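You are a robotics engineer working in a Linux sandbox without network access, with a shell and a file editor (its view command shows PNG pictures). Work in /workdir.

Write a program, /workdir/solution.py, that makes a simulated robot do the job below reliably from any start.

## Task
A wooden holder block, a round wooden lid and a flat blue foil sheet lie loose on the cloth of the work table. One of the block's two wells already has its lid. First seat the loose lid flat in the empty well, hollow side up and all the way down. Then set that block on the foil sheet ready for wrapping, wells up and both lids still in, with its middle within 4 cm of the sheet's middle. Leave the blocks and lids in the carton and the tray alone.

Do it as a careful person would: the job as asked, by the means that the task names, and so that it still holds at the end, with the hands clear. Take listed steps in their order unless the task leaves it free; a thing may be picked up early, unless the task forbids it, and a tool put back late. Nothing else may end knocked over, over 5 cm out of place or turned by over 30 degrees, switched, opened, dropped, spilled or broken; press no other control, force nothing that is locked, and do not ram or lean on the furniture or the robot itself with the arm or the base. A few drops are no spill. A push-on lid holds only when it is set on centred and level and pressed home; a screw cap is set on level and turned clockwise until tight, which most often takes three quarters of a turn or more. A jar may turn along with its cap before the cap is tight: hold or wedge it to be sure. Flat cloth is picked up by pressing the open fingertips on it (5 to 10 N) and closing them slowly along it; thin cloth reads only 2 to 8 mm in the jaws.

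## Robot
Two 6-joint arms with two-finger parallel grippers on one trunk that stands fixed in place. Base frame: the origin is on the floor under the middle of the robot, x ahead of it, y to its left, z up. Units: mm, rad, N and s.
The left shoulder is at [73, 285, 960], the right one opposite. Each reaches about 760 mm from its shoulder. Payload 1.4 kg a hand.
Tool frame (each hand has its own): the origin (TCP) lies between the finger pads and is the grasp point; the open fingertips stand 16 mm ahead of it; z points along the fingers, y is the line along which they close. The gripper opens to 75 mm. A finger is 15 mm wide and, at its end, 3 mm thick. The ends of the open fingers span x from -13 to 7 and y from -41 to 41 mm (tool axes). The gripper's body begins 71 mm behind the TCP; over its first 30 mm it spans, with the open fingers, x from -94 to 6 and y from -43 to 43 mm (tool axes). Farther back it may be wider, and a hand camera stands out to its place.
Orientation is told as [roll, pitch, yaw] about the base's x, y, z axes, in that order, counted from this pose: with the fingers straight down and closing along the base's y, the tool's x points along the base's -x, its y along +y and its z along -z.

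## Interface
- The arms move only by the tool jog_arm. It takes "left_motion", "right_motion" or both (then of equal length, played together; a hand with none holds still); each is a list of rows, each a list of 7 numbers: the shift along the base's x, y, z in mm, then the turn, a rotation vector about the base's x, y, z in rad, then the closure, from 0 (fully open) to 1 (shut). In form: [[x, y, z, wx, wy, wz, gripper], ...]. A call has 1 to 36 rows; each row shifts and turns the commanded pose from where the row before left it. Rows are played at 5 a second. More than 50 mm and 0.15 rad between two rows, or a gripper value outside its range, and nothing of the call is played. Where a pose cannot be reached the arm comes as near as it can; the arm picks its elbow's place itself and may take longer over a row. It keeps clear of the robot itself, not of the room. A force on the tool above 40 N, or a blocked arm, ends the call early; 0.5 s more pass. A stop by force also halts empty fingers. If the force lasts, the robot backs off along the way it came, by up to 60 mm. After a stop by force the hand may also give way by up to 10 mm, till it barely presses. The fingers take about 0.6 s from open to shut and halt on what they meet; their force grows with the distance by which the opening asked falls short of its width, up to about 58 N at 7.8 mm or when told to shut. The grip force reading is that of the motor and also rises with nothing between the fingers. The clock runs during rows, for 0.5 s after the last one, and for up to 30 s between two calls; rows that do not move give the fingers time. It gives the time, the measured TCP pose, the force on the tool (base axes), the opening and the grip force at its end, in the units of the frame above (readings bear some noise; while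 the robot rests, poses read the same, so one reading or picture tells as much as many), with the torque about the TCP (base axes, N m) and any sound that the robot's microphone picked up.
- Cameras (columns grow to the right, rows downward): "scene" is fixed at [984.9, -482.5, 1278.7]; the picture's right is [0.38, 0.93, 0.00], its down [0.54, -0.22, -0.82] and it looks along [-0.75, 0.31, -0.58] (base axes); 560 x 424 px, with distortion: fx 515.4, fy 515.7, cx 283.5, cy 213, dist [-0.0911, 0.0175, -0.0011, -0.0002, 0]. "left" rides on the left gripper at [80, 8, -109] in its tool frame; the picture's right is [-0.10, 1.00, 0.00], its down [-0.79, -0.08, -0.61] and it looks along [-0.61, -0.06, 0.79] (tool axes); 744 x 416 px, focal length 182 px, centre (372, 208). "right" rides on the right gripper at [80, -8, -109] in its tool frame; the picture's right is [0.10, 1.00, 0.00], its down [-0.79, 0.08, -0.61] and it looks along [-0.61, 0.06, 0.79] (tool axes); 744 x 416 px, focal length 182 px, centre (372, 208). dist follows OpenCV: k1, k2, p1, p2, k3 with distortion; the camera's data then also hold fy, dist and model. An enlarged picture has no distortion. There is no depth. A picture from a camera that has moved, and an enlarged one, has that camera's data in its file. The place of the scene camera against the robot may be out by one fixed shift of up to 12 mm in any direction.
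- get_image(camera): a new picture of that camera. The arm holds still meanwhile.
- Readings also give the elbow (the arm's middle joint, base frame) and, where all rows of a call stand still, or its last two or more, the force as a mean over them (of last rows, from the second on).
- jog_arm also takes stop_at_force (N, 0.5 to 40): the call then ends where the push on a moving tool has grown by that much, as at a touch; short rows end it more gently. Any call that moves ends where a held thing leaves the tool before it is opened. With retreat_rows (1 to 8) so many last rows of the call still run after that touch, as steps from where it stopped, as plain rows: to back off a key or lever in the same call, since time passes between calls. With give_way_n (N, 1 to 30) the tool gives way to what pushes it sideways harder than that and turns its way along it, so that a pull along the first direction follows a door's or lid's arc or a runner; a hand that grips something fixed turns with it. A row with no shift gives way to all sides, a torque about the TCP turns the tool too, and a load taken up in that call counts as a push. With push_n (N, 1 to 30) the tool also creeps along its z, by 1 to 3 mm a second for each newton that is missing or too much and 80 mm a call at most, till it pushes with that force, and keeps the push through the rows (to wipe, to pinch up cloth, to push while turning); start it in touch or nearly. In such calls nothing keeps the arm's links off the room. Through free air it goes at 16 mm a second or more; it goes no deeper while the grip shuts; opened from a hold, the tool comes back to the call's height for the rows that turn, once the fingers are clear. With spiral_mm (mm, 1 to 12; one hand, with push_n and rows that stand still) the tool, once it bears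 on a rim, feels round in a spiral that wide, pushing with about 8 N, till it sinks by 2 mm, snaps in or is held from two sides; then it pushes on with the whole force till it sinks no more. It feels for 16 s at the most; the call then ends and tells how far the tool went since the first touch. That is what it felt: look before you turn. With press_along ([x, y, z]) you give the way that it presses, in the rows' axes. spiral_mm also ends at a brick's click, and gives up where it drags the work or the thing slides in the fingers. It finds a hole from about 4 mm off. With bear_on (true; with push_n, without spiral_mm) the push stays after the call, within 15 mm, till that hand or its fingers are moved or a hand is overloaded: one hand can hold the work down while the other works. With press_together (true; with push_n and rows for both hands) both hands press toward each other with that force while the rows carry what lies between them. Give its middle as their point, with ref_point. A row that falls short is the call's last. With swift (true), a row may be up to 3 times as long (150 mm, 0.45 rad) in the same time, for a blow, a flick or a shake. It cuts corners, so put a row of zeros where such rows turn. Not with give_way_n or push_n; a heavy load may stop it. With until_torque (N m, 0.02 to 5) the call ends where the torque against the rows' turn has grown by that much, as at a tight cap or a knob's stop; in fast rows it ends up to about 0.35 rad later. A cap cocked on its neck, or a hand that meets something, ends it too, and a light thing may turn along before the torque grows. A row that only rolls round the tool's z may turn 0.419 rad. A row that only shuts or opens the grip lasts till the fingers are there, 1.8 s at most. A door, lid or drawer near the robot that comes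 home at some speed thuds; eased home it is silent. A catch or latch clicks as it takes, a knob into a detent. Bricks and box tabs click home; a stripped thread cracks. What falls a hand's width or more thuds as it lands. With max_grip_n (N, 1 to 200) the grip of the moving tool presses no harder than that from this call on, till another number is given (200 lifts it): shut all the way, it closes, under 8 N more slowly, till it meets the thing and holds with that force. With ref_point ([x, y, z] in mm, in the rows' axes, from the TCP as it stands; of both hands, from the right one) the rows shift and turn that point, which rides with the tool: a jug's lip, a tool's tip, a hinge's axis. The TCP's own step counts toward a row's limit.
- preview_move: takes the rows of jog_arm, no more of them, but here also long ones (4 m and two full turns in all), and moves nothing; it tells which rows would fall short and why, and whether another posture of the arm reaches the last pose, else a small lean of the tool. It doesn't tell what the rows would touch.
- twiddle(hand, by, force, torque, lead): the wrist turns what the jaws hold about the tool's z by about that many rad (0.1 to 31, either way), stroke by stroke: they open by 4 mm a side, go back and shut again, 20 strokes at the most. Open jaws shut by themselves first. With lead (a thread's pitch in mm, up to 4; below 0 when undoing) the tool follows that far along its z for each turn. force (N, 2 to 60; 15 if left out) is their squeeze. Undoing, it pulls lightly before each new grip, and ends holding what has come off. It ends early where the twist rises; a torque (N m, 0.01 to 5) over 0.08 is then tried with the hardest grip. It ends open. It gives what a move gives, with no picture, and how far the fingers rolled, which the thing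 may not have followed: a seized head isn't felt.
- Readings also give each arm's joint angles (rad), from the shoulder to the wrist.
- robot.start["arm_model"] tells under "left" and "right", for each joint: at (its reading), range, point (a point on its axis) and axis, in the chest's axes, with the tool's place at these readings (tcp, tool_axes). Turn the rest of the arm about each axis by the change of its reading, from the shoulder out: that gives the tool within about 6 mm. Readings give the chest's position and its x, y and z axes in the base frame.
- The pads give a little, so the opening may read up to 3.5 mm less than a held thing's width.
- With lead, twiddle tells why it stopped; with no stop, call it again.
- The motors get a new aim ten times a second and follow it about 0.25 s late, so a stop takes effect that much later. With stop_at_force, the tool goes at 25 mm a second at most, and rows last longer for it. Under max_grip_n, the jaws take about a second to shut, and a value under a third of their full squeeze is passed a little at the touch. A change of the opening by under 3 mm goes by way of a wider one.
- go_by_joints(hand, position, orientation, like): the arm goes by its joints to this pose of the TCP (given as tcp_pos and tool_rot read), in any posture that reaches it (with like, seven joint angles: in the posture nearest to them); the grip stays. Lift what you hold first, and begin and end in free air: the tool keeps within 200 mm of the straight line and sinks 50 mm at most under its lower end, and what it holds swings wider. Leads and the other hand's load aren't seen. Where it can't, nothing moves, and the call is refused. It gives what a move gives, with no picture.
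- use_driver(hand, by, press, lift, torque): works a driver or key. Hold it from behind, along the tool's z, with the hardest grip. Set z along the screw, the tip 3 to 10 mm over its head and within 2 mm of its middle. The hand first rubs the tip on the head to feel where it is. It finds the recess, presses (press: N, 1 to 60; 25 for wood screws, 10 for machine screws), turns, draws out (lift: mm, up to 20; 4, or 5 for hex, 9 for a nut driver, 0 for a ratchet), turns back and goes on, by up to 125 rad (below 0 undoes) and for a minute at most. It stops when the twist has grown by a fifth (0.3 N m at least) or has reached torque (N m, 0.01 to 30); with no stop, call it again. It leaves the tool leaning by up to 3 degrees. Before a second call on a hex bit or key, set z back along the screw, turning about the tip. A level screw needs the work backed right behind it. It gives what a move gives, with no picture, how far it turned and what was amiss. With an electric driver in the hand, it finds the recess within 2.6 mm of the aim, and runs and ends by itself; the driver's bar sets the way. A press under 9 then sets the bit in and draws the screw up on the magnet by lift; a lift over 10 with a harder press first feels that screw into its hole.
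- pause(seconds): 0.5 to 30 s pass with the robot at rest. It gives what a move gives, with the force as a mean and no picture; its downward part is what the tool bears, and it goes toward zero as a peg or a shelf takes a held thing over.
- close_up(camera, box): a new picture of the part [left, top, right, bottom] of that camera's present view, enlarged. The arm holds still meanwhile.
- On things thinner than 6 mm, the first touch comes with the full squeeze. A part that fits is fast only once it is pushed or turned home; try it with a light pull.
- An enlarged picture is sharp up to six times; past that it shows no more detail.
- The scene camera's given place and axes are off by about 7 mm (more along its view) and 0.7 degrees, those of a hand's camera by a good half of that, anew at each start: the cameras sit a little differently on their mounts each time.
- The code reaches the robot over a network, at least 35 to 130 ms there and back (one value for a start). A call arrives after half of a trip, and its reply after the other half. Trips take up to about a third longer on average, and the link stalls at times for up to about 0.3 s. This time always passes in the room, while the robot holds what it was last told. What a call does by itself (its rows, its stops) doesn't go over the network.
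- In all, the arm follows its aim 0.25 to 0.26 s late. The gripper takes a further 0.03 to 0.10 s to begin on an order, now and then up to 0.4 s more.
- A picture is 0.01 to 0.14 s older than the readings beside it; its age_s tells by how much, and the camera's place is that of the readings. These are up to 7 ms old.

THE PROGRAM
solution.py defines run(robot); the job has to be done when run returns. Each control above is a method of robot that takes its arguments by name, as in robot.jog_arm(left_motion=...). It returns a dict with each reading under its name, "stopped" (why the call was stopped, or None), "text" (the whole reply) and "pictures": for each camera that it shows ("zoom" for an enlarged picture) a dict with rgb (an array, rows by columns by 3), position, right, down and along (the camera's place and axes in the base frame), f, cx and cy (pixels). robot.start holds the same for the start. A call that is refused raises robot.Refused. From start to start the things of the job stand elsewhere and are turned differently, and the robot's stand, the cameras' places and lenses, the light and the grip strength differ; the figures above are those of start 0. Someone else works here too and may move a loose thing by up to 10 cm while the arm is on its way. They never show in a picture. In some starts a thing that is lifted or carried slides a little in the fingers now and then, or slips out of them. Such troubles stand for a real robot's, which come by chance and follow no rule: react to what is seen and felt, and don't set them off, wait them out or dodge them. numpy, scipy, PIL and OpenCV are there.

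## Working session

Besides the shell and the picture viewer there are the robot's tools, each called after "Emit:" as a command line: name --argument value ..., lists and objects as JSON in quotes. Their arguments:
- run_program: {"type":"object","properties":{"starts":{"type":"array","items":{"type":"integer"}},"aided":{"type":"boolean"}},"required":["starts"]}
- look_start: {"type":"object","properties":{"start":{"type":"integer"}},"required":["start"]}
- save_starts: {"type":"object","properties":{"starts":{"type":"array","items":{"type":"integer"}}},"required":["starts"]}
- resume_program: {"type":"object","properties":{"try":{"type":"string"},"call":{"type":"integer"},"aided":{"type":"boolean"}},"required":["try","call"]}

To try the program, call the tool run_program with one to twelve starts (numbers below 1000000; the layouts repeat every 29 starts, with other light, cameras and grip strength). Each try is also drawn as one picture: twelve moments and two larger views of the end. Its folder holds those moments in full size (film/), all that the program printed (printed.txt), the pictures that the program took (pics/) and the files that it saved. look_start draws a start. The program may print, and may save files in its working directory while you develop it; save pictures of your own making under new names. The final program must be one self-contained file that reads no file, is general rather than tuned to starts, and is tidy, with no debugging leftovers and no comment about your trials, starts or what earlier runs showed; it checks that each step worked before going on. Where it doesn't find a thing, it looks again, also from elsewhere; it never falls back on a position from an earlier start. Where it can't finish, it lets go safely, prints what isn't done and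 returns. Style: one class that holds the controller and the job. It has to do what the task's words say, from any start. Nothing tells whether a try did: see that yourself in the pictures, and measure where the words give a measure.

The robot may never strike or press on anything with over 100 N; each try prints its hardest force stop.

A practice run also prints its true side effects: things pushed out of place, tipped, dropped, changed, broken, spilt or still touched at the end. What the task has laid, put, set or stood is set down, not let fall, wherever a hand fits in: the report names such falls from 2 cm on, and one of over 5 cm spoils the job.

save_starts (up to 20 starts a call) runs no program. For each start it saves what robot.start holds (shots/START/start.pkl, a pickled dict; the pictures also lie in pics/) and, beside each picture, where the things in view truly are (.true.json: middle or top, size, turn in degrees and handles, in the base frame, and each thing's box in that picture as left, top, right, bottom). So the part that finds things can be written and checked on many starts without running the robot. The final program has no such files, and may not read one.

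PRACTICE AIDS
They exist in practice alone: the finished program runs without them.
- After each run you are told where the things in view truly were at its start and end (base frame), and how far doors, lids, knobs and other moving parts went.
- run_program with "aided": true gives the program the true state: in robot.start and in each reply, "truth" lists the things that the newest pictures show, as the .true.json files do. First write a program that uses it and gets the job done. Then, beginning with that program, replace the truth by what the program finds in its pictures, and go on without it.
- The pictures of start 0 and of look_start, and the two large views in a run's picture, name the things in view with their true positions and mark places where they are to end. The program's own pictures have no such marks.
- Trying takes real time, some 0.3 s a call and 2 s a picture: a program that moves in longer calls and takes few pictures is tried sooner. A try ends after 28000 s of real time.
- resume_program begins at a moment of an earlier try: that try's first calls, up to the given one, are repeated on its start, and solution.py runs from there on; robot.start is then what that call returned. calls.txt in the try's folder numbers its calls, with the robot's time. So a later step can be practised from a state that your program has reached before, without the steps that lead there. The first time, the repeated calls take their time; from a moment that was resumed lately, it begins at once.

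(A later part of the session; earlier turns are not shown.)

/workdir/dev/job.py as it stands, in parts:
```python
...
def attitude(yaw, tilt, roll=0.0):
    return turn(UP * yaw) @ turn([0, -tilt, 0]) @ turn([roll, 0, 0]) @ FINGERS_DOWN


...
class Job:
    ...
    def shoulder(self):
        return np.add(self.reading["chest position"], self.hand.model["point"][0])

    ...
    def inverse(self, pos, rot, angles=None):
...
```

```bash
cd /workdir && cat dev/job.py | sed -n '421,$p'
```

```text
        spokes = circle(1, 0)[::2, :2] @ np.stack([across, np.cross(normals, across)], 1)
        pixels = [self.project(view, centres[:, None] + spokes * (radius + side)) for side in (-0.7, 0.7)]
        inside, outside = (self.sample(view.light, ring) for ring in pixels)
        weight = np.clip(5 * (outside / np.percentile(view.light[view.wood], 80) - 0.55), 0, 1)
        if opening is not None:
            weight *= np.linalg.norm(self.on_level(view, pixels[1], opening[2]) - opening, axis=-1) < WELL_RADIUS - 0.7
        return np.mean(weight * np.tanh(15 * np.maximum(outside / (inside + 0.01) - 1.015, 0)), axis=1)

    def likeliest_lid(self, view, ranges, opening=None):
        poses = np.stack(np.meshgrid(*ranges), -1).reshape(-1, 5)
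        normals = np.c_[poses[:, 3:], np.ones(len(poses))]
        normals /= np.linalg.norm(normals, axis=1, keepdims=True)
        slopes = np.linalg.norm(normals[:, :2], axis=1)
        places = self.block.pos + poses[:, :3] @ self.block.rot.T + np.outer(LID.radius * slopes, UP)
        tops = places + normals * LID.height
        evidence = self.rim_evidence(view, tops, normals, HOLLOW_RADIUS, opening)
        evidence -= 0.5 * self.rim_evidence(view, tops, normals, HOLLOW_RADIUS + 2.5, opening)
        best = evidence.argmax()
        D.log("lid?", poses[best] * [1, 1, 1, 57, 57], "h%.1f" % (places[best] - self.block.pos)[2], "%.2f" % evidence[best])  #D
        return Record(shape=LID, pos=places[best], rot=turn(np.cross(UP, normals[best])),
                      score=evidence[best], slope=slopes[best])

    def lid_in_well(self, view, well):
        opening = self.block.pos + self.block.rot @ [well, 0, BLOCK_HEIGHT]
        play, slopes, shifts = np.array([-0.4, 0.4]), np.linspace(-0.7, 0.7, 15), np.arange(-23.0, 24)
        inside = well + play, play, WELL_FLOOR + np.arange(-4, 9), slopes, slopes
        on_top = well + shifts, shifts, [WELL_FLOOR + LID.height, BLOCK_HEIGHT], 0, 0
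        D.log("open %.2f" % self.rim_evidence(view, opening[None], UP[None], WELL_RADIUS)[0])  #D
        if self.rim_evidence(view, opening[None], UP[None], WELL_RADIUS)[0] > 0.78:
            lid = self.likeliest_lid(view, inside, opening)
            lid.seated = lid.pos[2] < self.block.pos[2] + WELL_FLOOR + 1.8 and lid.slope < 0.21
        else:
            lid = max((self.likeliest_lid(view, poses) for poses in (inside, on_top)), key=lambda found: found.score)
            lid.seated = False
        return lid if lid.score > 0.35 else None

    # ---- finding
    def locate(self, view, guess, radius, hidden_by=None):
        thing = self.fit(view, guess, hidden_by)
        if thing.score < 0.75:
            rough = self.match(view, guess.shape, np.r_[guess.pos[:2], self.table_z], radius)
            if rough.score > 0.4:
                thing = max(thing, self.fit(view, rough, hidden_by, coarse=True), key=lambda found: found.score)
        D.overlay(self, view, [thing], "%s %.2f" % (thing.shape.name, thing.score))  #D
        return thing if thing.score > 0.55 else None

    def overviews(self):
        yield self.look(name="scene")
        yield self.look()
        if not self.load:
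            for x, y in VANTAGE_POINTS:
                self.hover(np.array([x, y]), 220)
                yield self.look()
                yield self.look(name="scene")

    def search(self, shape):
        for view in self.overviews():
            if shape is LID:
                view = self.erase(view, self.match(view, BLOCK, self.block.pos, 40))
            for _ in range(3):
                rough = self.match(view, shape, np.r_[WORK_AREA[:2], self.table_z], 420)
                rough = self.match(view, shape, rough.pos, 30)
                D.log("search", shape.name, view.name, rough.pos, "%.2f" % rough.score)  #D
                if rough.score < 0.5:
                    break
                thing = self.locate(self.look(rough.pos + UP * shape.height / 2, shape.radius + 25, view.name), rough, 20)
                if thing:
                    D.log(" found", thing.pos, "%.2f" % thing.score)  #D
                    return thing
                view = self.erase(view, rough)
        raise RuntimeError(f"the {shape.name} is not to be seen")

    def find_foil(self):
        for view in self.overviews():
            middle = self.foil_in(view)
            if middle is not None:
                return middle
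        return None

    def track(self, thing, radius=15.0):
        view = self.look(thing.pos + UP * thing.shape.height / 2, thing.shape.radius + radius)
        found = self.locate(view, thing, radius, self.load and self.load_pose())
        if thing.shape is BLOCK:
            self.block = found
        if not found:
            raise RuntimeError(f"the {thing.shape.name} is no longer where it was seen")
        if thing.shape is BLOCK:
            self.table_z = found.pos[2]
        return found

    # ---- reaching
    def bearing(self, pos):
        x, y, _ = pos - self.shoulder()
        return np.arctan2(y, x)

    def outward(self, pos):
        return turn(UP * self.bearing(pos))[:, 0]

    def first_in_reach(self, pos, rots, point=TIP, spares=(45, 25, 5)):
        for spare in spares:
            for rot in rots:
                if all(self.inverse(pos - rot @ point + out * self.outward(pos), rot) is not None for out in (spare, 0)):
                    return rot
        raise RuntimeError("the place is out of reach")

    def easy_attitude(self, pos):
        return self.first_in_reach(pos, [attitude(self.bearing(pos), tilt) for tilt in TILTS])

    def hover(self, place, height):
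        pos = np.r_[place[:2], self.table_z + height]
        self.move(pos, self.easy_attitude(pos), TIP)

    def rise_to(self, height):
        pos, rot = self.pose()
        tip = pos + rot @ TIP
        rise = self.table_z + height - (self.load_pose().pos if self.load else tip)[2]
        if rise > 3:
            leans = [turn(lean * np.cross(self.outward(tip), UP)) @ rot for lean in np.arange(0, 0.5, 0.04)]
            rot = self.first_in_reach(tip + UP * rise, leans, spares=(0,))
            self.move(tip + UP * rise, rot, TIP, step=12 if self.load else 20)

    def park(self):
        self.rise_to(100)
        self.move(np.array([290.0, 1.1 * self.shoulder()[1], TABLE_Z + 240]), attitude(0, 0))

    def approach(self, thing, spot, rot, tolerance):
        for attempt in range(14):
            thing = self.track(thing)
            point = self.load.pos if self.load else TIP
            pos, facing = self.pose()
            miss = thing.pos + spot - pos - facing @ point
            D.log("  miss", miss @ turn(UP * self.bearing(pos)), "%.2f" % thing.score)  #D
            if (np.array([np.hypot(*miss[:2]), abs(miss[2])]) < np.multiply(tolerance, 1 + attempt / 12)).all():
                return thing
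            short = 0.3 * max(0.0, -miss[2] - 6)
            fine = np.linalg.norm(miss) < 8 and np.linalg.norm(turn_between(facing, rot)) < 0.07
            self.move(thing.pos + spot + UP * short, rot, point, step=8 if fine else 15, fine=fine)
        raise RuntimeError(f"the hand does not settle at the {thing.shape.name}")

    # ---- holding
    def load_pose(self):
        pos, rot = self.pose()
        return Record(shape=self.load.shape, pos=pos + rot @ self.load.pos, rot=rot @ self.load.rot, seen_by=None)

    def note_load(self, thing):
        pos, rot = self.pose()
        self.load = Record(shape=thing.shape, pos=(thing.pos - pos) @ rot, rot=rot.T @ thing.rot)

    def jaws_empty(self):
        return self.width() < 1

    def check_load(self):
        load = self.load_pose()
        if self.jaws_empty():
            raise RuntimeError(f"the {load.shape.name} is not in the fingers")
        view = self.look(load.pos + UP * load.shape.height / 2, load.shape.radius + 12)
        seen = self.fit(view, load)
        if seen.score < 0.6:
            seen = self.fit(view, self.fit(view, load, coarse=True), coarse=True)
        D.overlay(self, view, [seen], "load %.2f" % seen.score)  #D
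        if seen.score < 0.55:
            raise RuntimeError(f"the {load.shape.name} sits badly in the fingers")
        self.note_load(seen)
        D.log("  load", self.load.pos, np.degrees(seen.rot[:2, 2]), "%.2f" % seen.score, self.width())  #D
        if np.linalg.norm(seen.pos - load.pos) > 8 or seen.rot[:, 2] @ load.rot[:, 2] < np.cos(0.2):
            raise RuntimeError(f"the {load.shape.name} has slid in the fingers")

    def creep(self, pos, rot, point):
        for _ in range(4):
            self.move(pos, rot, point, step=3, fine=True)
            at, facing = self.pose()
            if np.linalg.norm(pos - at - facing @ point) < 1.3:
                return

    def take(self, thing):
        self.grip(0, max_grip_n=GRIP_FORCE)
        self.note_load(thing)
        self.check_load()

    def holding_with(self, axis, rot):
        return turn(np.cross(rot @ self.load.rot[:, 2], axis / np.linalg.norm(axis))) @ rot

    def set_down(self, place):
        rot = self.pose()[1]
        stalls = 0
        for _ in range(25):
            z = self.load_pose().pos[2]
            drop = np.clip(0.5 * (z - self.table_z), 3, 8)
            self.move(np.r_[place[:2], z - drop], rot, self.load.pos, step=4, press=0.3 + stalls)
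            D.log("  down", self.load_pose().pos, self.reading[self.hand.name + "_force"], D.tt(self))  #D
            stalls = stalls + 1 if z - self.load_pose().pos[2] < 1.2 else 0
            if stalls > (z > self.table_z + 7):
                return

    def release(self):
        self.move(*self.pose(), fine=True)
        width = self.width()
        for gap in self.load.shape.gaps:
            self.grip(min(75.0, width + gap))
            D.log("  open", self.reading["time"], self.pose()[0], D.tt(self))  #D
        self.load = None

    def let_go(self):
        if self.load:
            self.grip(0)
        if self.load and not self.jaws_empty():
            if self.load.shape is LID:
                self.rise_to(BLOCK_HEIGHT + 10)
                pos, rot = self.lid_taken_at
                self.move(pos + UP * (BLOCK_HEIGHT + 10), rot, step=20)
            self.set_down(self.load_pose().pos)
            self.release()
        self.load = None
        self.rise_to(80)
        self.grip(75)

    # ---- job
    def calibrate(self, place):
        for shift in ((0, 0), (-120, 0), (-120, 80), (-50, 120), (-180, 140)):
            if self.hand.calibrated:
                return
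            self.hover(place[:2] + shift, 85)
            self.hand.calibrated = self.find_fingertips()
        if not self.hand.calibrated:
            raise RuntimeError("the hand camera does not show the fingertips")

    def inspect_block(self):
        seen = self.block or self.search(BLOCK)
        self.calibrate(seen.pos)
        self.hover(seen.pos, 85)
        self.level_by(self.track(seen, 45))
        self.table_z = self.block.pos[2]
        if seen.seen_by == "scene" and np.linalg.norm(self.block.pos - seen.pos) < 45:
            self.scene.pos = self.scene.pos + self.block.pos - seen.pos
        view = self.look(self.block.pos + UP * 22, 42)
        self.block = self.locate(view, self.block, 15)
        if not self.block:
            raise RuntimeError("the block is no longer where it was seen")
        D.log("block", self.block.pos, np.degrees(self.block.rot[:2, 2]), "%.2f" % self.block.score, "seen", seen.pos, D.tt(self))  #D
        return [self.lid_in_well(view, well) for well in WELLS]

    def clearance(self, points):
        beyond = np.abs((points - self.block.pos) @ self.block.rot) - BLOCK.body.max(0)
        return (np.linalg.norm(np.maximum(beyond, 0), axis=1) + np.minimum(beyond.max(1), 0)).min()

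    def plan_lid_grasp(self, lid, well):
        at_well = self.first_in_reach(well + UP * 7, [attitude(self.bearing(well), tilt - HOOK_TILT) for tilt in TILTS])
        least_tilt = np.arccos(-at_well[2, 2]) + HOOK_TILT - 0.01
        fingers = [(x, y, 16 - back) for back in (0, 12, 24, 36) for y in (-32, -19, 19, 32)
                   for x in np.linspace(7, -13 - 0.6 * back, 3)]
        camera = self.hand.camera_pos + 22 * (np.indices((3, 3, 3)).reshape(3, -1).T - 1)
        options = []
        for tilt in TILTS[TILTS > least_tilt]:
            for swing in np.linspace(-1.5, 1.5, 13):
                rot = attitude(self.bearing(lid.pos) + swing, tilt)
                pos = lid.pos + self.grasp_spot(rot, LID) - rot @ TIP
                sight = np.linspace(lid.pos + circle(17, 8)[::6], pos + rot @ self.hand.camera_pos, 15).reshape(-1, 3)
                crowding = max(0, 5 - self.clearance(pos + np.vstack([fingers, camera]) @ rot.T))
                crowding += 0.5 * max(0, 3 - self.clearance(sight))
                options.append((tilt + 0.3 * abs(swing) + 0.2 * crowding, rot))
        rot = self.first_in_reach(lid.pos + UP * 7, [rot for _, rot in sorted(options, key=lambda option: option[0])[:50]])
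        D.log("plan tilt %.2f swing %.2f" % (np.arccos(-rot[2, 2]), np.arctan2(-rot[0, 1], rot[1, 1]) - self.bearing(lid.pos)))  #D
        return rot

    @staticmethod
    def grasp_spot(rot, shape):
        back, height = shape.grasp
        return back * np.cross(UP, rot[:, 1]) + height * UP

    def pick_up_lid(self, lid, well):
        self.move(np.r_[lid.pos[:2], self.table_z + 80], self.plan_lid_grasp(lid, well), TIP)
        lid = self.track(lid, 45)
        rot = self.plan_lid_grasp(lid, well)
        self.grip(LID.width + 14)
        lid = self.approach(lid, self.grasp_spot(rot, LID), rot, (2.0, 0.8))
        self.lid_taken_at = self.pose()
        self.take(lid)
        self.rise_to(max(lid.pos[2] - self.table_z, BLOCK_HEIGHT) + 10)
        self.check_load()

    def insert_lid(self, well):
        spot, ahead = well - self.block.pos, self.outward(well)
        rot = attitude(self.bearing(well), np.arccos(-self.pose()[1][2, 2]))
        self.move(well + UP * 11, self.holding_with(UP + HOOK_TILT * ahead, rot), self.load.pos, step=20)
        if D.JAM and D.JAM.pop():  #D
            off = D.offset(self); self.approach(self.block, spot + off, self.holding_with(UP, rot), (1.0, 1.2)); self.release(); D.log("dropped", off, D.tt(self)); return  #D
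        for _ in range(6):
            self.check_load()
            rot = self.holding_with(UP + HOOK_TILT * ahead, rot)
            well = spot + self.approach(self.block, spot - 2.5 * ahead + 4.5 * UP, rot, (1.5, 1.5)).pos
            self.creep(well - 2.5 * ahead + 0.7 * UP, rot, self.load.pos)
            for height, press in ((-0.5, 0.1), (-4, 0.7)):
                D.log("  hook", (self.load_pose().pos - well) @ turn(UP * self.bearing(well)), D.tt(self))  #D
                self.move(well + 2 * ahead + height * UP, rot, self.load.pos, step=3, fine=True, press=press)
            well = spot + self.track(self.block).pos
            D.log(" in", (self.load_pose().pos - well) @ turn(UP * self.bearing(well)), np.degrees(self.block.rot[:2, 2]), D.tt(self))  #D
            if self.load_pose().pos[2] < well[2] - 2.5:
                break
            self.rise_to(BLOCK_HEIGHT + 8)
        self.release()
        D.log("released", D.tt(self))  #D

    def press_lid(self, lid):
        slope = lid.rot[:, 2] * [1, 1, 0]
        spot = lid.pos + lid.rot @ (UP * LID.height - 15 * slope / max(np.linalg.norm(slope), 0.2)) - self.block.pos
        rot = self.easy_attitude(self.block.pos + spot)
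        self.grip(0, max_grip_n=10)
        target = spot + self.approach(self.block, spot + UP * 13, rot, (1.2, 2.0)).pos
        for press in (0.5, 1.5, 3, 5, 7, 9):
            pos, facing = self.pose()
            target[2] = (pos + facing @ TIP)[2] - 4
            if target[2] < self.table_z + BLOCK_HEIGHT - 4:
                break
            self.move(target, rot, TIP, step=3, press=press)
            D.log("  press", press, self.pose()[0] + self.pose()[1] @ TIP - self.block.pos - spot, self.reading["right_force"], D.tt(self))  #D

    def carry_block(self, foil):
        bearing = self.bearing(self.block.pos)
        yaw = bearing + (np.arctan2(self.block.rot[1, 0], self.block.rot[0, 0]) - bearing) % np.pi - np.pi / 2
        farthest = max(self.block.pos, foil, key=lambda place: np.linalg.norm(place - self.shoulder()))
        rot = self.first_in_reach(farthest + UP * 50, [attitude(yaw, tilt - 0.05) for tilt in TILTS], spares=(25, 5))
        spot = self.grasp_spot(rot, BLOCK)
        D.log("pinch tilt %.2f" % np.arccos(-rot[2, 2]))  #D
        self.move(self.block.pos + spot + UP * 40, rot, TIP)
        self.grip(13)
        self.approach(self.block, spot + UP * 8, rot, (1.5, 2.0))
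        self.take(self.approach(self.block, spot, rot, (2.0, 0.7)))
        D.log("pinched", self.pose()[0] + self.pose()[1] @ TIP - self.load_pose().pos, D.tt(self))  #D
        self.block = None
        self.rise_to(CARRY_HEIGHT)
        for _ in range(3):
            self.check_load()
            rot = self.holding_with(UP, self.pose()[1])
            self.move(np.r_[foil[:2], self.table_z + CARRY_HEIGHT], rot, self.load.pos, step=20)
            D.log("over", self.load_pose().pos, D.tt(self))  #D
            seen = self.find_foil()
            if seen is None or np.linalg.norm(seen - foil) < 12:
                break
            foil = seen
        self.check_load()
        self.set_down(foil)
        self.block = self.load_pose()
        self.release()
        D.log("set", D.tt(self))  #D

    def next_step(self):
        lids = self.inspect_block()
        open_wells = [well * self.block.rot[:, 0] for well, lid in zip(WELLS, lids) if not (lid and lid.seated)]
        self.lid_seated = not open_wells
        if open_wells:
            self.open_well = max(open_wells, key=lambda offset: offset @ self.open_well)
            well = self.block.pos + self.open_well + UP * BLOCK_HEIGHT
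            lid = max((lid for lid in lids if lid and not lid.seated), key=lambda lid: lid.score, default=None)
            if lid and (lid.slope > 0 or lid.pos[2] < well[2] - 1):
                self.press_lid(lid)
            else:
                self.pick_up_lid(lid or self.search(LID), well)
                self.insert_lid(well)
            return False
        foil = self.find_foil()
        if foil is None:
            raise RuntimeError("the foil sheet is not to be seen")
        if np.linalg.norm(foil - self.block.pos) < 22:
            return True
        self.carry_block(foil)
        return False

    def run(self):
        self.hand = self.hands["left"]
        self.park()
        self.hand = self.hands["right"]
        done = False
        for _ in range(10):
            try:
                self.let_go()
                done = self.next_step()
            except (RuntimeError, self.robot.Refused) as trouble:
                print("Setback:", trouble)
                D.log(D.tt(self))  #D
            if done:
                break
        for step in (self.let_go, self.park):
            try:
                step()
            except (RuntimeError, self.robot.Refused) as trouble:
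                print("Setback:", trouble)
        print("Done" if done else "NOT DONE")


def run(robot):
    D.begin(robot)  #D
    Job(robot).run()
    D.end(robot)  #D
```

```bash
cd /workdir && cat dev/dbg.py dev/ed.py dev/lg.sh; ls; ls dev; ls tries 2>/dev/null | tail -5
```

```text
import cv2, sys, numpy as np
np.set_printoptions(precision=1,suppress=True,linewidth=200)
cnt=[0]; calls=[0]; last={}; hist=[]
def overlay(job,view,things,tag):
    if not last: return
    im=view.raw.copy()
    for f in things:
        if not hasattr(f,'points'): continue
        for p,g in zip(job.project(view,f.points@f.rot.T+f.pos),f.good): cv2.circle(im,tuple(int(x*16) for x in p),14,(0,255,0) if g else (255,0,0),-1,cv2.LINE_AA,4)
    cnt[0]+=1
    cv2.putText(im,f'{cnt[0]} c{calls[0]} {tag}',(5,20),0,.6,(255,255,0),2)
    cv2.imwrite(f'o{calls[0]:03d}_{tag.split()[0]}.jpg',im[:,:,::-1])
def truth(r):
    T=r.get('truth') or []
    lids=[t for t in T if t['name']=='round wooden lid' and t['centre'][0]<760 and t['centre'][1]<200]
    b=[t for t in T if t['name']=='wooden holder block' and t['centre'][1]<-50 and t['centre'][0]<700]
    return lids,b
def tt(j):
    l,b=truth(j.reading)
    return ' '.join(f"{t['name'][-3:]}{[int(x) for x in t['centre']]}t{t['tilt']}" for t in l[:1]+b)+''.join(' T%d'%t['tilt'] for t in l[1:2])
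def log(*a): print(f'c{calls[0]}',*a)
def begin(robot):
    last['out']=sys.stdout; sys.stdout=open('log.txt','w',buffering=1)
    for n in ('jog_arm','close_up','get_image','pause'):
        def wrap(f):
            def g(**k):
                calls[0]+=1; r=f(**k)
                if 'time' in r: last['r']=r; hist.append((calls[0],k,{a:b for a,b in r.items() if a!='pictures'}))
                if r.get('stopped'): log('STOPPED',r['stopped'])
                for l in r['text'].split('\n'):
                    if 'sound' in l.lower() or 'thud' in l: log('SOUND',l)
                return r
            return g
        setattr(robot,n,wrap(getattr(robot,n)))
def end(robot):
    import pickle; pickle.dump(({a:b for a,b in robot.start.items()},hist),open('hist.pkl','wb'))
    sys.stdout.close(); sys.stdout=last['out']
    L=open('log.txt').read().split('\n')
    print('|'.join(l[:70] for l in L if l and not l.startswith(('c','tips'))),'calls',calls[0],'t',last['r']['time'])
import os
START=int(os.getcwd().split('start')[-1]) if 'start' in os.getcwd() else 0
JAM=[1] if os.path.exists('/workdir/dev/JAM') else []
def offset(j):
    lo,hi,z=map(float,open('/workdir/dev/JAM').read().split())
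    g=np.random.default_rng(START); a=g.uniform(0,6.3); r=g.uniform(lo,hi)
    return np.array([r*np.cos(a),r*np.sin(a),z])
import re
def put(code,path='/workdir/dev/job.py',after=None):
    """replace methods by name (or insert after the method `after`)"""
    s=open(path).read()
    pat=r'(?:    @staticmethod\n)?    def %s\(.*?(?=\n\n    (?:def|@|#)|\n\n\ndef |\Z)'
    for m in re.finditer(pat%r'(\w+)',code.strip('\n'),re.S):
        name=m.group(1); old=re.search(pat%name,s,re.S)
        if old: s=s[:old.start()]+m.group(0)+s[old.end():]
        else:
            old=re.search(pat%after,s,re.S); s=s[:old.end()]+'\n\n'+m.group(0)+s[old.end():]
        after=name
    open(path,'w').write(s)
def rep(a,b,path='/workdir/dev/job.py'):
    s=open(path).read(); assert s.count(a)>=1,a; open(path,'w').write(s.replace(a,b))
def drop(name,path='/workdir/dev/job.py'):
    s=open(path).read()
    old=re.search(r'(?:    @staticmethod\n)?    def %s\(.*?(?=\n\n    (?:def|@|#)|\n\n\ndef |\Z)'%name,s,re.S)
    open(path,'w').write(s[:old.start()]+s[old.end()+2:])
#!/bin/bash
for s in "$@"; do echo "== $s"; cat $(ls -d /workdir/runs/*_start$s | tail -1)/log.txt | tr -s ' '; done
dev
pics
runs
shots
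solution.py
start0
__pycache__
a1.py
a2.py
a3.py
a4.py
a5.py
a6.py
a7.py
b1.py
b2.py
b3.py
b4.py
b5.py
b6.py
base.py
c1.py
c2.py
c3.py
core.py
dbg.py
ed.py
f.py
h.py
job.py
job_side.py
k.sh
kin.py
lg.sh
ls.py
m.png
mont.py
show.py
tile.py
vis.py
wells.pkl
```

```bash
cd /workdir && ls dev/JAM 2>/dev/null; cp dev/job.py solution.py; ls runs | tail -5; du -sh runs; df -h . | tail -1
```

```text
033_start27
034_start11
034_start13
034_start17
034_start24
2.1G	runs
/dev/vda        252G  4.2G   78G   6% /
```

Emit:
run_program --starts '[0,9,22,27,21,101]' --aided true

```text
start 0: the program ran to its end; ended at 67 s after 74 calls; force stops 0; side effects: none; picture: runs/035_start0/film.png
truly, at the start (base frame, mm): round wooden lid middle [518.0, -120.0, 725.0], turned -68.0 degrees; block top [565.0, -229.0, 735.0], turned -90.0 degrees; wooden holder block middle [565.0, -250.0, 736.0], turned -90.0 degrees; foil wrapping sheet middle [515.0, -440.0, 721.0], its own corners [[430.0, -355.0, 720.0], [441.0, -531.0, 722.0], [599.0, -525.0, 720.0], [590.0, -346.0, 720.0]], 100% lying open; round wooden lid middle [565.0, -272.0, 740.0], turned -90.0 degrees
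truly, at the end (base frame, mm): round wooden lid middle [526.0, -411.0, 741.0], turned -75.0 degrees; block top [525.0, -411.0, 735.0], turned -91.0 degrees; wooden holder block middle [525.0, -432.0, 737.0], turned -91.0 degrees; foil wrapping sheet middle [515.0, -440.0, 721.0], its own corners [[430.0, -355.0, 720.0], [441.0, -532.0, 721.0], [600.0, -525.0, 720.0], [590.0, -346.0, 720.0]], 100% lying open; round wooden lid middle [525.0, -453.0, 741.0], turned -91.0 degrees
truly, parts that move: tape roll turns from 0 (shut) to 360 (open) degrees: 0 at the start, 0 to 0 on the way, 0 at the end; gift box lid turns from 0 (shut) to 100 (open) degrees: -0 at the start, -0 to -0 on the way, -0 at the end; near storage box clip turns from 0 (shut) to 70 (open) degrees: 0 at the start, 0 to 0 on the way, 0 at the end
Done calls 74 t 66.8

start 9: the program ran to its end; ended at 91 s after 103 calls; force stops 0; side effects: none; picture: runs/035_start9/film.png
truly, at the start (base frame, mm): round wooden lid middle [438.0, -213.0, 725.0], turned 82.0 degrees; block top [515.0, -229.0, 735.0], turned -90.0 degrees; wooden holder block middle [515.0, -250.0, 736.0], turned -90.0 degrees; foil wrapping sheet middle [465.0, -440.0, 721.0], its own corners [[380.0, -355.0, 720.0], [391.0, -531.0, 722.0], [549.0, -525.0, 720.0], [540.0, -346.0, 720.0]], 100% lying open; round wooden lid middle [515.0, -272.0, 740.0], turned -90.0 degrees; tape strip middle [636.0, -535.0, 786.0], turned -91.0 degrees; tape strip middle [635.0, -586.0, 786.0], turned -91.0 degrees; tape roll middle [710.0, -562.0, 782.0], turned to 0.0 degrees (shut 0.0, open 360.0)
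truly, at the end (base frame, mm): round wooden lid middle [474.0, -419.0, 741.0], turned 79.0 degrees; block top [474.0, -418.0, 735.0], turned -90.0 degrees; wooden holder block middle [474.0, -440.0, 737.0], turned -90.0 degrees; foil wrapping sheet middle [466.0, -440.0, 721.0], its own corners [[380.0, -356.0, 720.0], [393.0, -533.0, 721.0], [552.0, -524.0, 720.0], [540.0, -345.0, 720.0]], 100% lying open; round wooden lid middle [474.0, -461.0, 741.0], turned -89.0 degrees; tape strip middle [636.0, -535.0, 786.0], turned -91.0 degrees
truly, parts that move: tape roll turns from 0 (shut) to 360 (open) degrees: 0 at the start, 0 to 0 on the way, 0 at the end; gift box lid turns from 0 (shut) to 100 (open) degrees: -0 at the start, -0 to -0 on the way, -0 at the end; near storage box clip turns from 0 (shut) to 70 (open) degrees: 0 at the start, 0 to 0 on the way, 0 at the end
Setback: stopped in row 10 (right hand): the held thing left the tool;|Done calls 103 t 91.4

start 22: the program ran to its end; ended at 76 s after 84 calls; force stops 0; side effects: none; picture: runs/035_start22/film.png
truly, at the start (base frame, mm): round wooden lid middle [474.0, -94.0, 725.0], turned 59.0 degrees; block top [565.0, -229.0, 735.0], turned -90.0 degrees; wooden holder block middle [565.0, -250.0, 736.0], turned -90.0 degrees; foil wrapping sheet middle [515.0, -440.0, 721.0], its own corners [[430.0, -355.0, 720.0], [441.0, -531.0, 722.0], [599.0, -525.0, 720.0], [590.0, -346.0, 720.0]], 100% lying open; round wooden lid middle [565.0, -272.0, 740.0], turned -90.0 degrees
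truly, at the end (base frame, mm): round wooden lid middle [520.0, -417.0, 741.0], turned 38.0 degrees; block top [520.0, -417.0, 735.0], turned -91.0 degrees; wooden holder block middle [520.0, -438.0, 737.0], turned -91.0 degrees; foil wrapping sheet middle [515.0, -440.0, 721.0], its own corners [[430.0, -355.0, 720.0], [441.0, -532.0, 721.0], [600.0, -526.0, 720.0], [590.0, -346.0, 720.0]], 100% lying open; round wooden lid middle [519.0, -459.0, 741.0], turned -91.0 degrees
truly, parts that move: tape roll turns from 0 (shut) to 360 (open) degrees: 0 at the start, 0 to 0 on the way, 0 at the end; gift box lid turns from 0 (shut) to 100 (open) degrees: -0 at the start, -0 to -0 on the way, -0 at the end; near storage box clip turns from 0 (shut) to 70 (open) degrees: 0 at the start, 0 to 0 on the way, 0 at the end
Done calls 84 t 75.6

start 27: the program ran to its end; ended at 78 s after 85 calls; force stops 0; side effects: none; picture: runs/035_start27/film.png
truly, at the start (base frame, mm): round wooden lid middle [596.0, -80.0, 725.0], turned 176.0 degrees; block top [565.0, -179.0, 735.0], turned -90.0 degrees; wooden holder block middle [565.0, -200.0, 736.0], turned -90.0 degrees; foil wrapping sheet middle [515.0, -390.0, 721.0], its own corners [[430.0, -305.0, 720.0], [441.0, -481.0, 722.0], [599.0, -475.0, 720.0], [590.0, -296.0, 720.0]], 100% lying open; round wooden lid middle [565.0, -222.0, 740.0], turned -90.0 degrees; tape strip middle [686.0, -485.0, 786.0], turned -91.0 degrees; tape strip middle [686.0, -536.0, 786.0], turned -91.0 degrees
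truly, at the end (base frame, mm): round wooden lid middle [521.0, -363.0, 741.0], turned 160.0 degrees; block top [522.0, -362.0, 735.0], turned -92.0 degrees; wooden holder block middle [521.0, -384.0, 737.0], turned -92.0 degrees; foil wrapping sheet middle [515.0, -391.0, 721.0], its own corners [[431.0, -304.0, 720.0], [439.0, -482.0, 721.0], [599.0, -477.0, 720.0], [591.0, -298.0, 720.0]], 100% lying open; round wooden lid middle [521.0, -405.0, 741.0], turned -93.0 degrees
truly, parts that move: tape roll turns from 0 (shut) to 360 (open) degrees: 0 at the start, 0 to 0 on the way, 0 at the end; gift box lid turns from 0 (shut) to 100 (open) degrees: -0 at the start, -0 to -0 on the way, -0 at the end; near storage box clip turns from 0 (shut) to 70 (open) degrees: 0 at the start, 0 to 0 on the way, 0 at the end
Done calls 85 t 77.6

start 21: the program ran to its end; ended at 76 s after 78 calls; force stops 0; side effects: none; picture: runs/035_start21/film.png
truly, at the start (base frame, mm): round wooden lid middle [349.0, -135.0, 725.0], turned 63.0 degrees; block top [465.0, -229.0, 735.0], turned -90.0 degrees; wooden holder block middle [465.0, -250.0, 736.0], turned -90.0 degrees; foil wrapping sheet middle [415.0, -440.0, 721.0], its own corners [[330.0, -355.0, 720.0], [341.0, -531.0, 722.0], [499.0, -525.0, 720.0], [490.0, -346.0, 720.0]], 100% lying open; round wooden lid middle [465.0, -272.0, 740.0], turned -90.0 degrees; tape strip middle [586.0, -535.0, 786.0], turned -91.0 degrees; tape strip middle [586.0, -586.0, 786.0], turned -91.0 degrees; tape roll middle [660.0, -561.0, 782.0], turned to 0.0 degrees (shut 0.0, open 360.0)
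truly, at the end (base frame, mm): round wooden lid middle [428.0, -418.0, 741.0], turned 42.0 degrees; block top [427.0, -418.0, 735.0], turned -92.0 degrees; wooden holder block middle [427.0, -440.0, 737.0], turned -92.0 degrees; foil wrapping sheet middle [415.0, -440.0, 721.0], its own corners [[331.0, -355.0, 720.0], [341.0, -532.0, 721.0], [500.0, -526.0, 720.0], [491.0, -347.0, 720.0]], 100% lying open; round wooden lid middle [426.0, -461.0, 741.0], turned -92.0 degrees; tape strip middle [586.0, -535.0, 786.0], turned -91.0 degrees; tape strip middle [586.0, -586.0, 786.0], turned -91.0 degrees
truly, parts that move: tape roll turns from 0 (shut) to 360 (open) degrees: 0 at the start, 0 to 0 on the way, 0 at the end; gift box lid turns from 0 (shut) to 100 (open) degrees: -0 at the start, -0 to -0 on the way, -0 at the end; near storage box clip turns from 0 (shut) to 70 (open) degrees: 0 at the start, 0 to 0 on the way, 0 at the end
Done calls 78 t 75.5

start 101: the program ran to its end; ended at 98 s after 107 calls; force stops 0; side effects: none; picture: runs/035_start101/film.png
truly, at the start (base frame, mm): round wooden lid middle [554.0, 18.0, 725.0], turned -14.0 degrees; block top [565.0, -179.0, 735.0], turned -90.0 degrees; wooden holder block middle [565.0, -200.0, 736.0], turned -90.0 degrees; foil wrapping sheet middle [515.0, -390.0, 721.0], its own corners [[430.0, -305.0, 720.0], [441.0, -481.0, 722.0], [599.0, -475.0, 720.0], [590.0, -296.0, 720.0]], 100% lying open; round wooden lid middle [565.0, -222.0, 740.0], turned -90.0 degrees
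truly, at the end (base frame, mm): round wooden lid middle [521.0, -358.0, 741.0], turned -32.0 degrees; block top [521.0, -358.0, 735.0], turned -91.0 degrees; wooden holder block middle [521.0, -380.0, 737.0], turned -91.0 degrees; foil wrapping sheet middle [517.0, -391.0, 721.0], its own corners [[431.0, -308.0, 720.0], [445.0, -485.0, 721.0], [603.0, -474.0, 720.0], [590.0, -296.0, 720.0]], 100% lying open; round wooden lid middle [521.0, -401.0, 741.0], turned -90.0 degrees
truly, parts that move: tape roll turns from 0 (shut) to 360 (open) degrees: 0 at the start, 0 to 0 on the way, 0 at the end; gift box lid turns from 0 (shut) to 100 (open) degrees: -0 at the start, -0 to -0 on the way, -0 at the end; near storage box clip turns from 0 (shut) to 70 (open) degrees: 0 at the start, 0 to 0 on the way, 0 at the end
Setback: stopped in row 11 (right hand): the held thing left the tool;|Done calls 107 t 98.1
```

```bash
cd /workdir && dev/lg.sh 101 | cut -c1-170 | sed -n '30,$p'
```

```text
c43 block [ 566.7 -194.7 727.6] [ 0.2 -0.1] 0.90 seen [ 566.1 -194.1 731. ] lid[566, -179, 740]t0 ock[566, -200, 736]t0 T0
c43 open 1.00
c43 lid? [21.9 -0.4 12. 0. 0. ] h12.0 0.65
c43 open 1.00
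c43 lid? [-21.1 -0.4 14. 0. 0. ] h14.0 0.81
c44 foil scene [ 518.4 -383.1] [160.4 180. ]
c44 pinch tilt 0.25
c47 miss [ 0.9 0.6 -33.9] 0.97
c49 miss [-1.3 0.6 -9.9] 0.90
c51 miss [-1.3 0.4 -1.3] 0.87
c52 miss [-1.3 0.4 -9.3] 0.85
c54 miss [-0.3 0.5 -1.3] 0.84
c56 miss [-0.3 0. -1. ] 0.83
c58 miss [-0.2 0. -1. ] 0.84
c60 miss [-0.6 0.2 0.6] 0.86
c62 load [ 8.2 -0. 42.2] [0.3 0.1] 0.82 2.3
c62 pinched [-5.8 0. 27.6] lid[566, -179, 741]t1 ock[566, -200, 737]t0 T0
c64 load [ 8.2 -0. 42.2] [1.4 0.4] 0.77 2.7
c65 STOPPED stopped in row 11 (right hand): the held thing left the tool; the commanded pose is now the measured one
Setback: stopped in row 11 (right hand): the held thing left the tool; the commanded pose is now the measured one
c65 lid[540, -267, 741]t0 ock[539, -288, 737]t0 T0
c69 search block scene [ 544. -282. 726.4] 0.49
c70 search block right [ 540. -286. 726.4] 0.93
c71 found [ 538.5 -287.9 726.8] 0.99
c74 block [ 540.5 -283.7 724.8] [-0. -0.2] 0.91 seen [ 538.5 -287.9 726.8] lid[540, -267, 741]t0 ock[539, -288, 737]t0 T0
c74 open 1.00
c74 lid? [21.9 0.4 11. 5.7 0. ] h13.0 0.86
c74 open 1.00
c74 lid? [-21.1 0.4 11. 5.7 0. ] h12.8 0.87
c75 foil scene [ 516.9 -381.4] [161.8 182.7]
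c75 pinch tilt 0.15
c78 miss [ 0.4 -1.1 -32.3] 0.98
c80 miss [-1.4 -1. -4.9] 0.89
c82 miss [-0.8 -1. -1. ] 0.87
c83 miss [-0.8 -1. -9. ] 0.87
c85 miss [-2.1 -0.7 0.7] 0.86
c87 load [ 5.2 0. 42.4] [0.3 0. ] 0.82 2.7
c87 pinched [-6.2 -0.1 27.8] lid[542, -266, 741]t0 ock[542, -287, 737]t0 T0
c89 load [ 5.3 -0. 42.4] [0.8 0.3] 0.79 2.7
c90 over [ 516.5 -379.8 739.7] lid[515, -356, 751]t1 ock[515, -377, 747]t1 T1
c91 foil scene [ 518.9 -383.8] [161.5 180.9]
c92 load [ 5.6 0. 45.9] [-1. 0.1] 0.79 2.7
c93 down [ 515.9 -380.9 729.5] [-2.0, 1.3, 0.8] lid[515, -357, 745]t1 ock[515, -378, 742]t1 T1
c94 down [ 515.5 -380.3 725.7] [-1.8, 0.3, 1.0] lid[514, -357, 742]t1 ock[514, -378, 738]t1 T1
c95 down [ 517.3 -381.8 724.4] [-6.1, 0.9, 3.4] lid[516, -358, 741]t1 ock[516, -379, 737]t1 T1
c96 down [ 521.8 -382. 725.2] [-0.2, 0.2, 2.5] lid[521, -358, 741]t2 ock[520, -379, 737]t2 T2
c98 open 88.2 [ 519.6 -381.5 772.9] lid[521, -358, 741]t0 ock[521, -380, 737]t0 T0
c98 set lid[521, -358, 741]t0 ock[521, -380, 737]t0 T0
c103 block [ 522.4 -382.3 726.1] [-0.2 -0.1] 0.93 seen [ 521.8 -382. 725.2] lid[521, -358, 741]t0 ock[521, -380, 737]t0 T0
c103 open 1.00
c103 lid? [21.1 -0.4 13. 0. 0. ] h13.0 0.86
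c103 open 1.00
c103 lid? [-21.9 0.4 12. 5.7 0. ] h13.9 0.88
c104 foil scene [ 520.1 -383.9] [161.2 180.2]
Done
```

View /workdir/runs/035_start101/film.png

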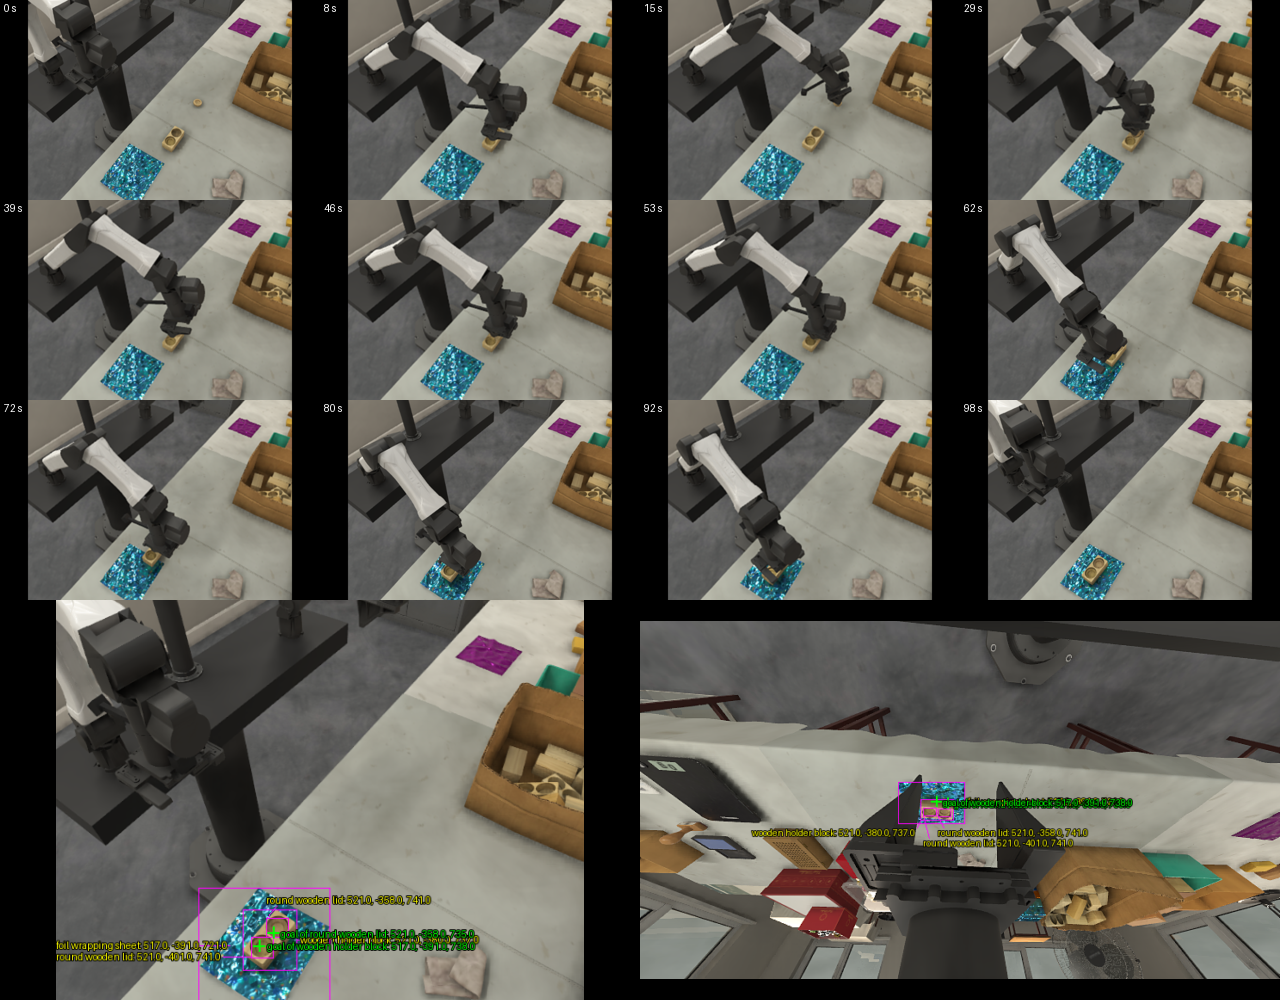

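```bash
cd /workdir && cat > dev/r1.py <<'E'
import pickle, sys, json, glob, numpy as np
sys.path.insert(0,'dev')
import job as J
from types import SimpleNamespace as R
np.set_printoptions(precision=1,suppress=True,linewidth=200)
st=pickle.load(open('shots/1/start.pkl','rb'))
j=J.Job(R(start=st))
print(j.shoulder())
for tilt in (0.2,0.35,0.5,0.65,0.85,1.0):
    out=[]
    for b in (0.0,0.4,0.8):
        r=400
        while j.inverse((p:=np.r_[j.shoulder()[:2]+r*np.array([np.cos(b),np.sin(b)]),733])-J.attitude(b,tilt)@J.TIP,J.attitude(b,tilt)) is not None: r+=3
        out.append(r)
    print(tilt,out)
L=[]
for s in range(29):
    fs=glob.glob(f'shots/{s}/**/*scene*.true.json',recursive=True)
    if not fs: print('none',s); continue
    T=json.load(open(fs[0])); T=T if isinstance(T,list) else T.get('things',T)
    l=[t for t in T if t['name']=='round wooden lid' and t['centre'][2]<730 and t['centre'][0]<760]
    b=[t for t in T if t['name']=='wooden holder block' and t['centre'][1]<-50 and t['centre'][0]<700]
    if l: print(s,l[0]['centre'],l[0].get('tilt'),b and b[0]['centre'],round(np.hypot(l[0]['centre'][0]-73,l[0]['centre'][1]+285)))
E
python3 dev/r1.py
```

```text
[  60.2 -300.   919.1]
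0.2 [538, 538, 538]
0.35 [577, 577, 577]
0.5 [616, 616, 616]
0.65 [652, 652, 652]
0.85 [694, 694, 694]
1.0 [721, 721, 721]
0 [518.0, -120.0, 725.0] 0 [565.0, -250.0, 736.0] 475
1 [444.0, -108.0, 725.0] 0 [515.0, -250.0, 736.0] 411
2 [427.0, -228.0, 725.0] 0 [515.0, -250.0, 736.0] 359
3 [548.0, -64.0, 725.0] 0 [515.0, -250.0, 736.0] 524
4 [587.0, -125.0, 725.0] 0 [565.0, -250.0, 736.0] 538
5 [448.0, -63.0, 725.0] 0 [515.0, -300.0, 736.0] 436
6 [525.0, -44.0, 725.0] 0 [565.0, -300.0, 736.0] 512
7 [384.0, -189.0, 725.0] 0 [465.0, -200.0, 736.0] 325
8 [498.0, 25.0, 725.0] 0 [565.0, -200.0, 736.0] 526
9 [438.0, -213.0, 725.0] 0 [515.0, -250.0, 736.0] 372
10 [474.0, -51.0, 725.0] 0 [515.0, -200.0, 736.0] 464
11 [552.0, -72.0, 725.0] 0 [565.0, -300.0, 736.0] 524
12 [341.0, -72.0, 725.0] 0 [465.0, -250.0, 736.0] 342
13 [467.0, -25.0, 725.0] 0 [565.0, -200.0, 736.0] 472
14 [554.0, 18.0, 725.0] 0 [565.0, -200.0, 736.0] 568
15 [452.0, -179.0, 725.0] 0 [515.0, -200.0, 736.0] 394
16 [554.0, -8.0, 725.0] 0 [515.0, -250.0, 736.0] 555
17 [455.0, -59.0, 725.0] 0 [515.0, -250.0, 736.0] 444
18 [473.0, -7.0, 725.0] 0 [465.0, -250.0, 736.0] 487
19 [439.0, -20.0, 725.0] 0 [465.0, -250.0, 736.0] 452
20 [545.0, 49.0, 725.0] 0 [515.0, -200.0, 736.0] 578
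21 [349.0, -135.0, 725.0] 0 [465.0, -250.0, 736.0] 314
22 [474.0, -94.0, 725.0] 0 [565.0, -250.0, 736.0] 444
23 [471.0, -118.0, 725.0] 0 [515.0, -250.0, 736.0] 432
24 [409.0, -168.0, 725.0] 0 [465.0, -250.0, 736.0] 356
25 [609.0, -82.0, 725.0] 0 [565.0, -250.0, 736.0] 573
26 [543.0, -198.0, 725.0] 0 [465.0, -250.0, 736.0] 478
27 [596.0, -80.0, 725.0] 0 [565.0, -200.0, 736.0] 562
28 [417.0, -130.0, 725.0] 0 [565.0, -250.0, 736.0] 377
```

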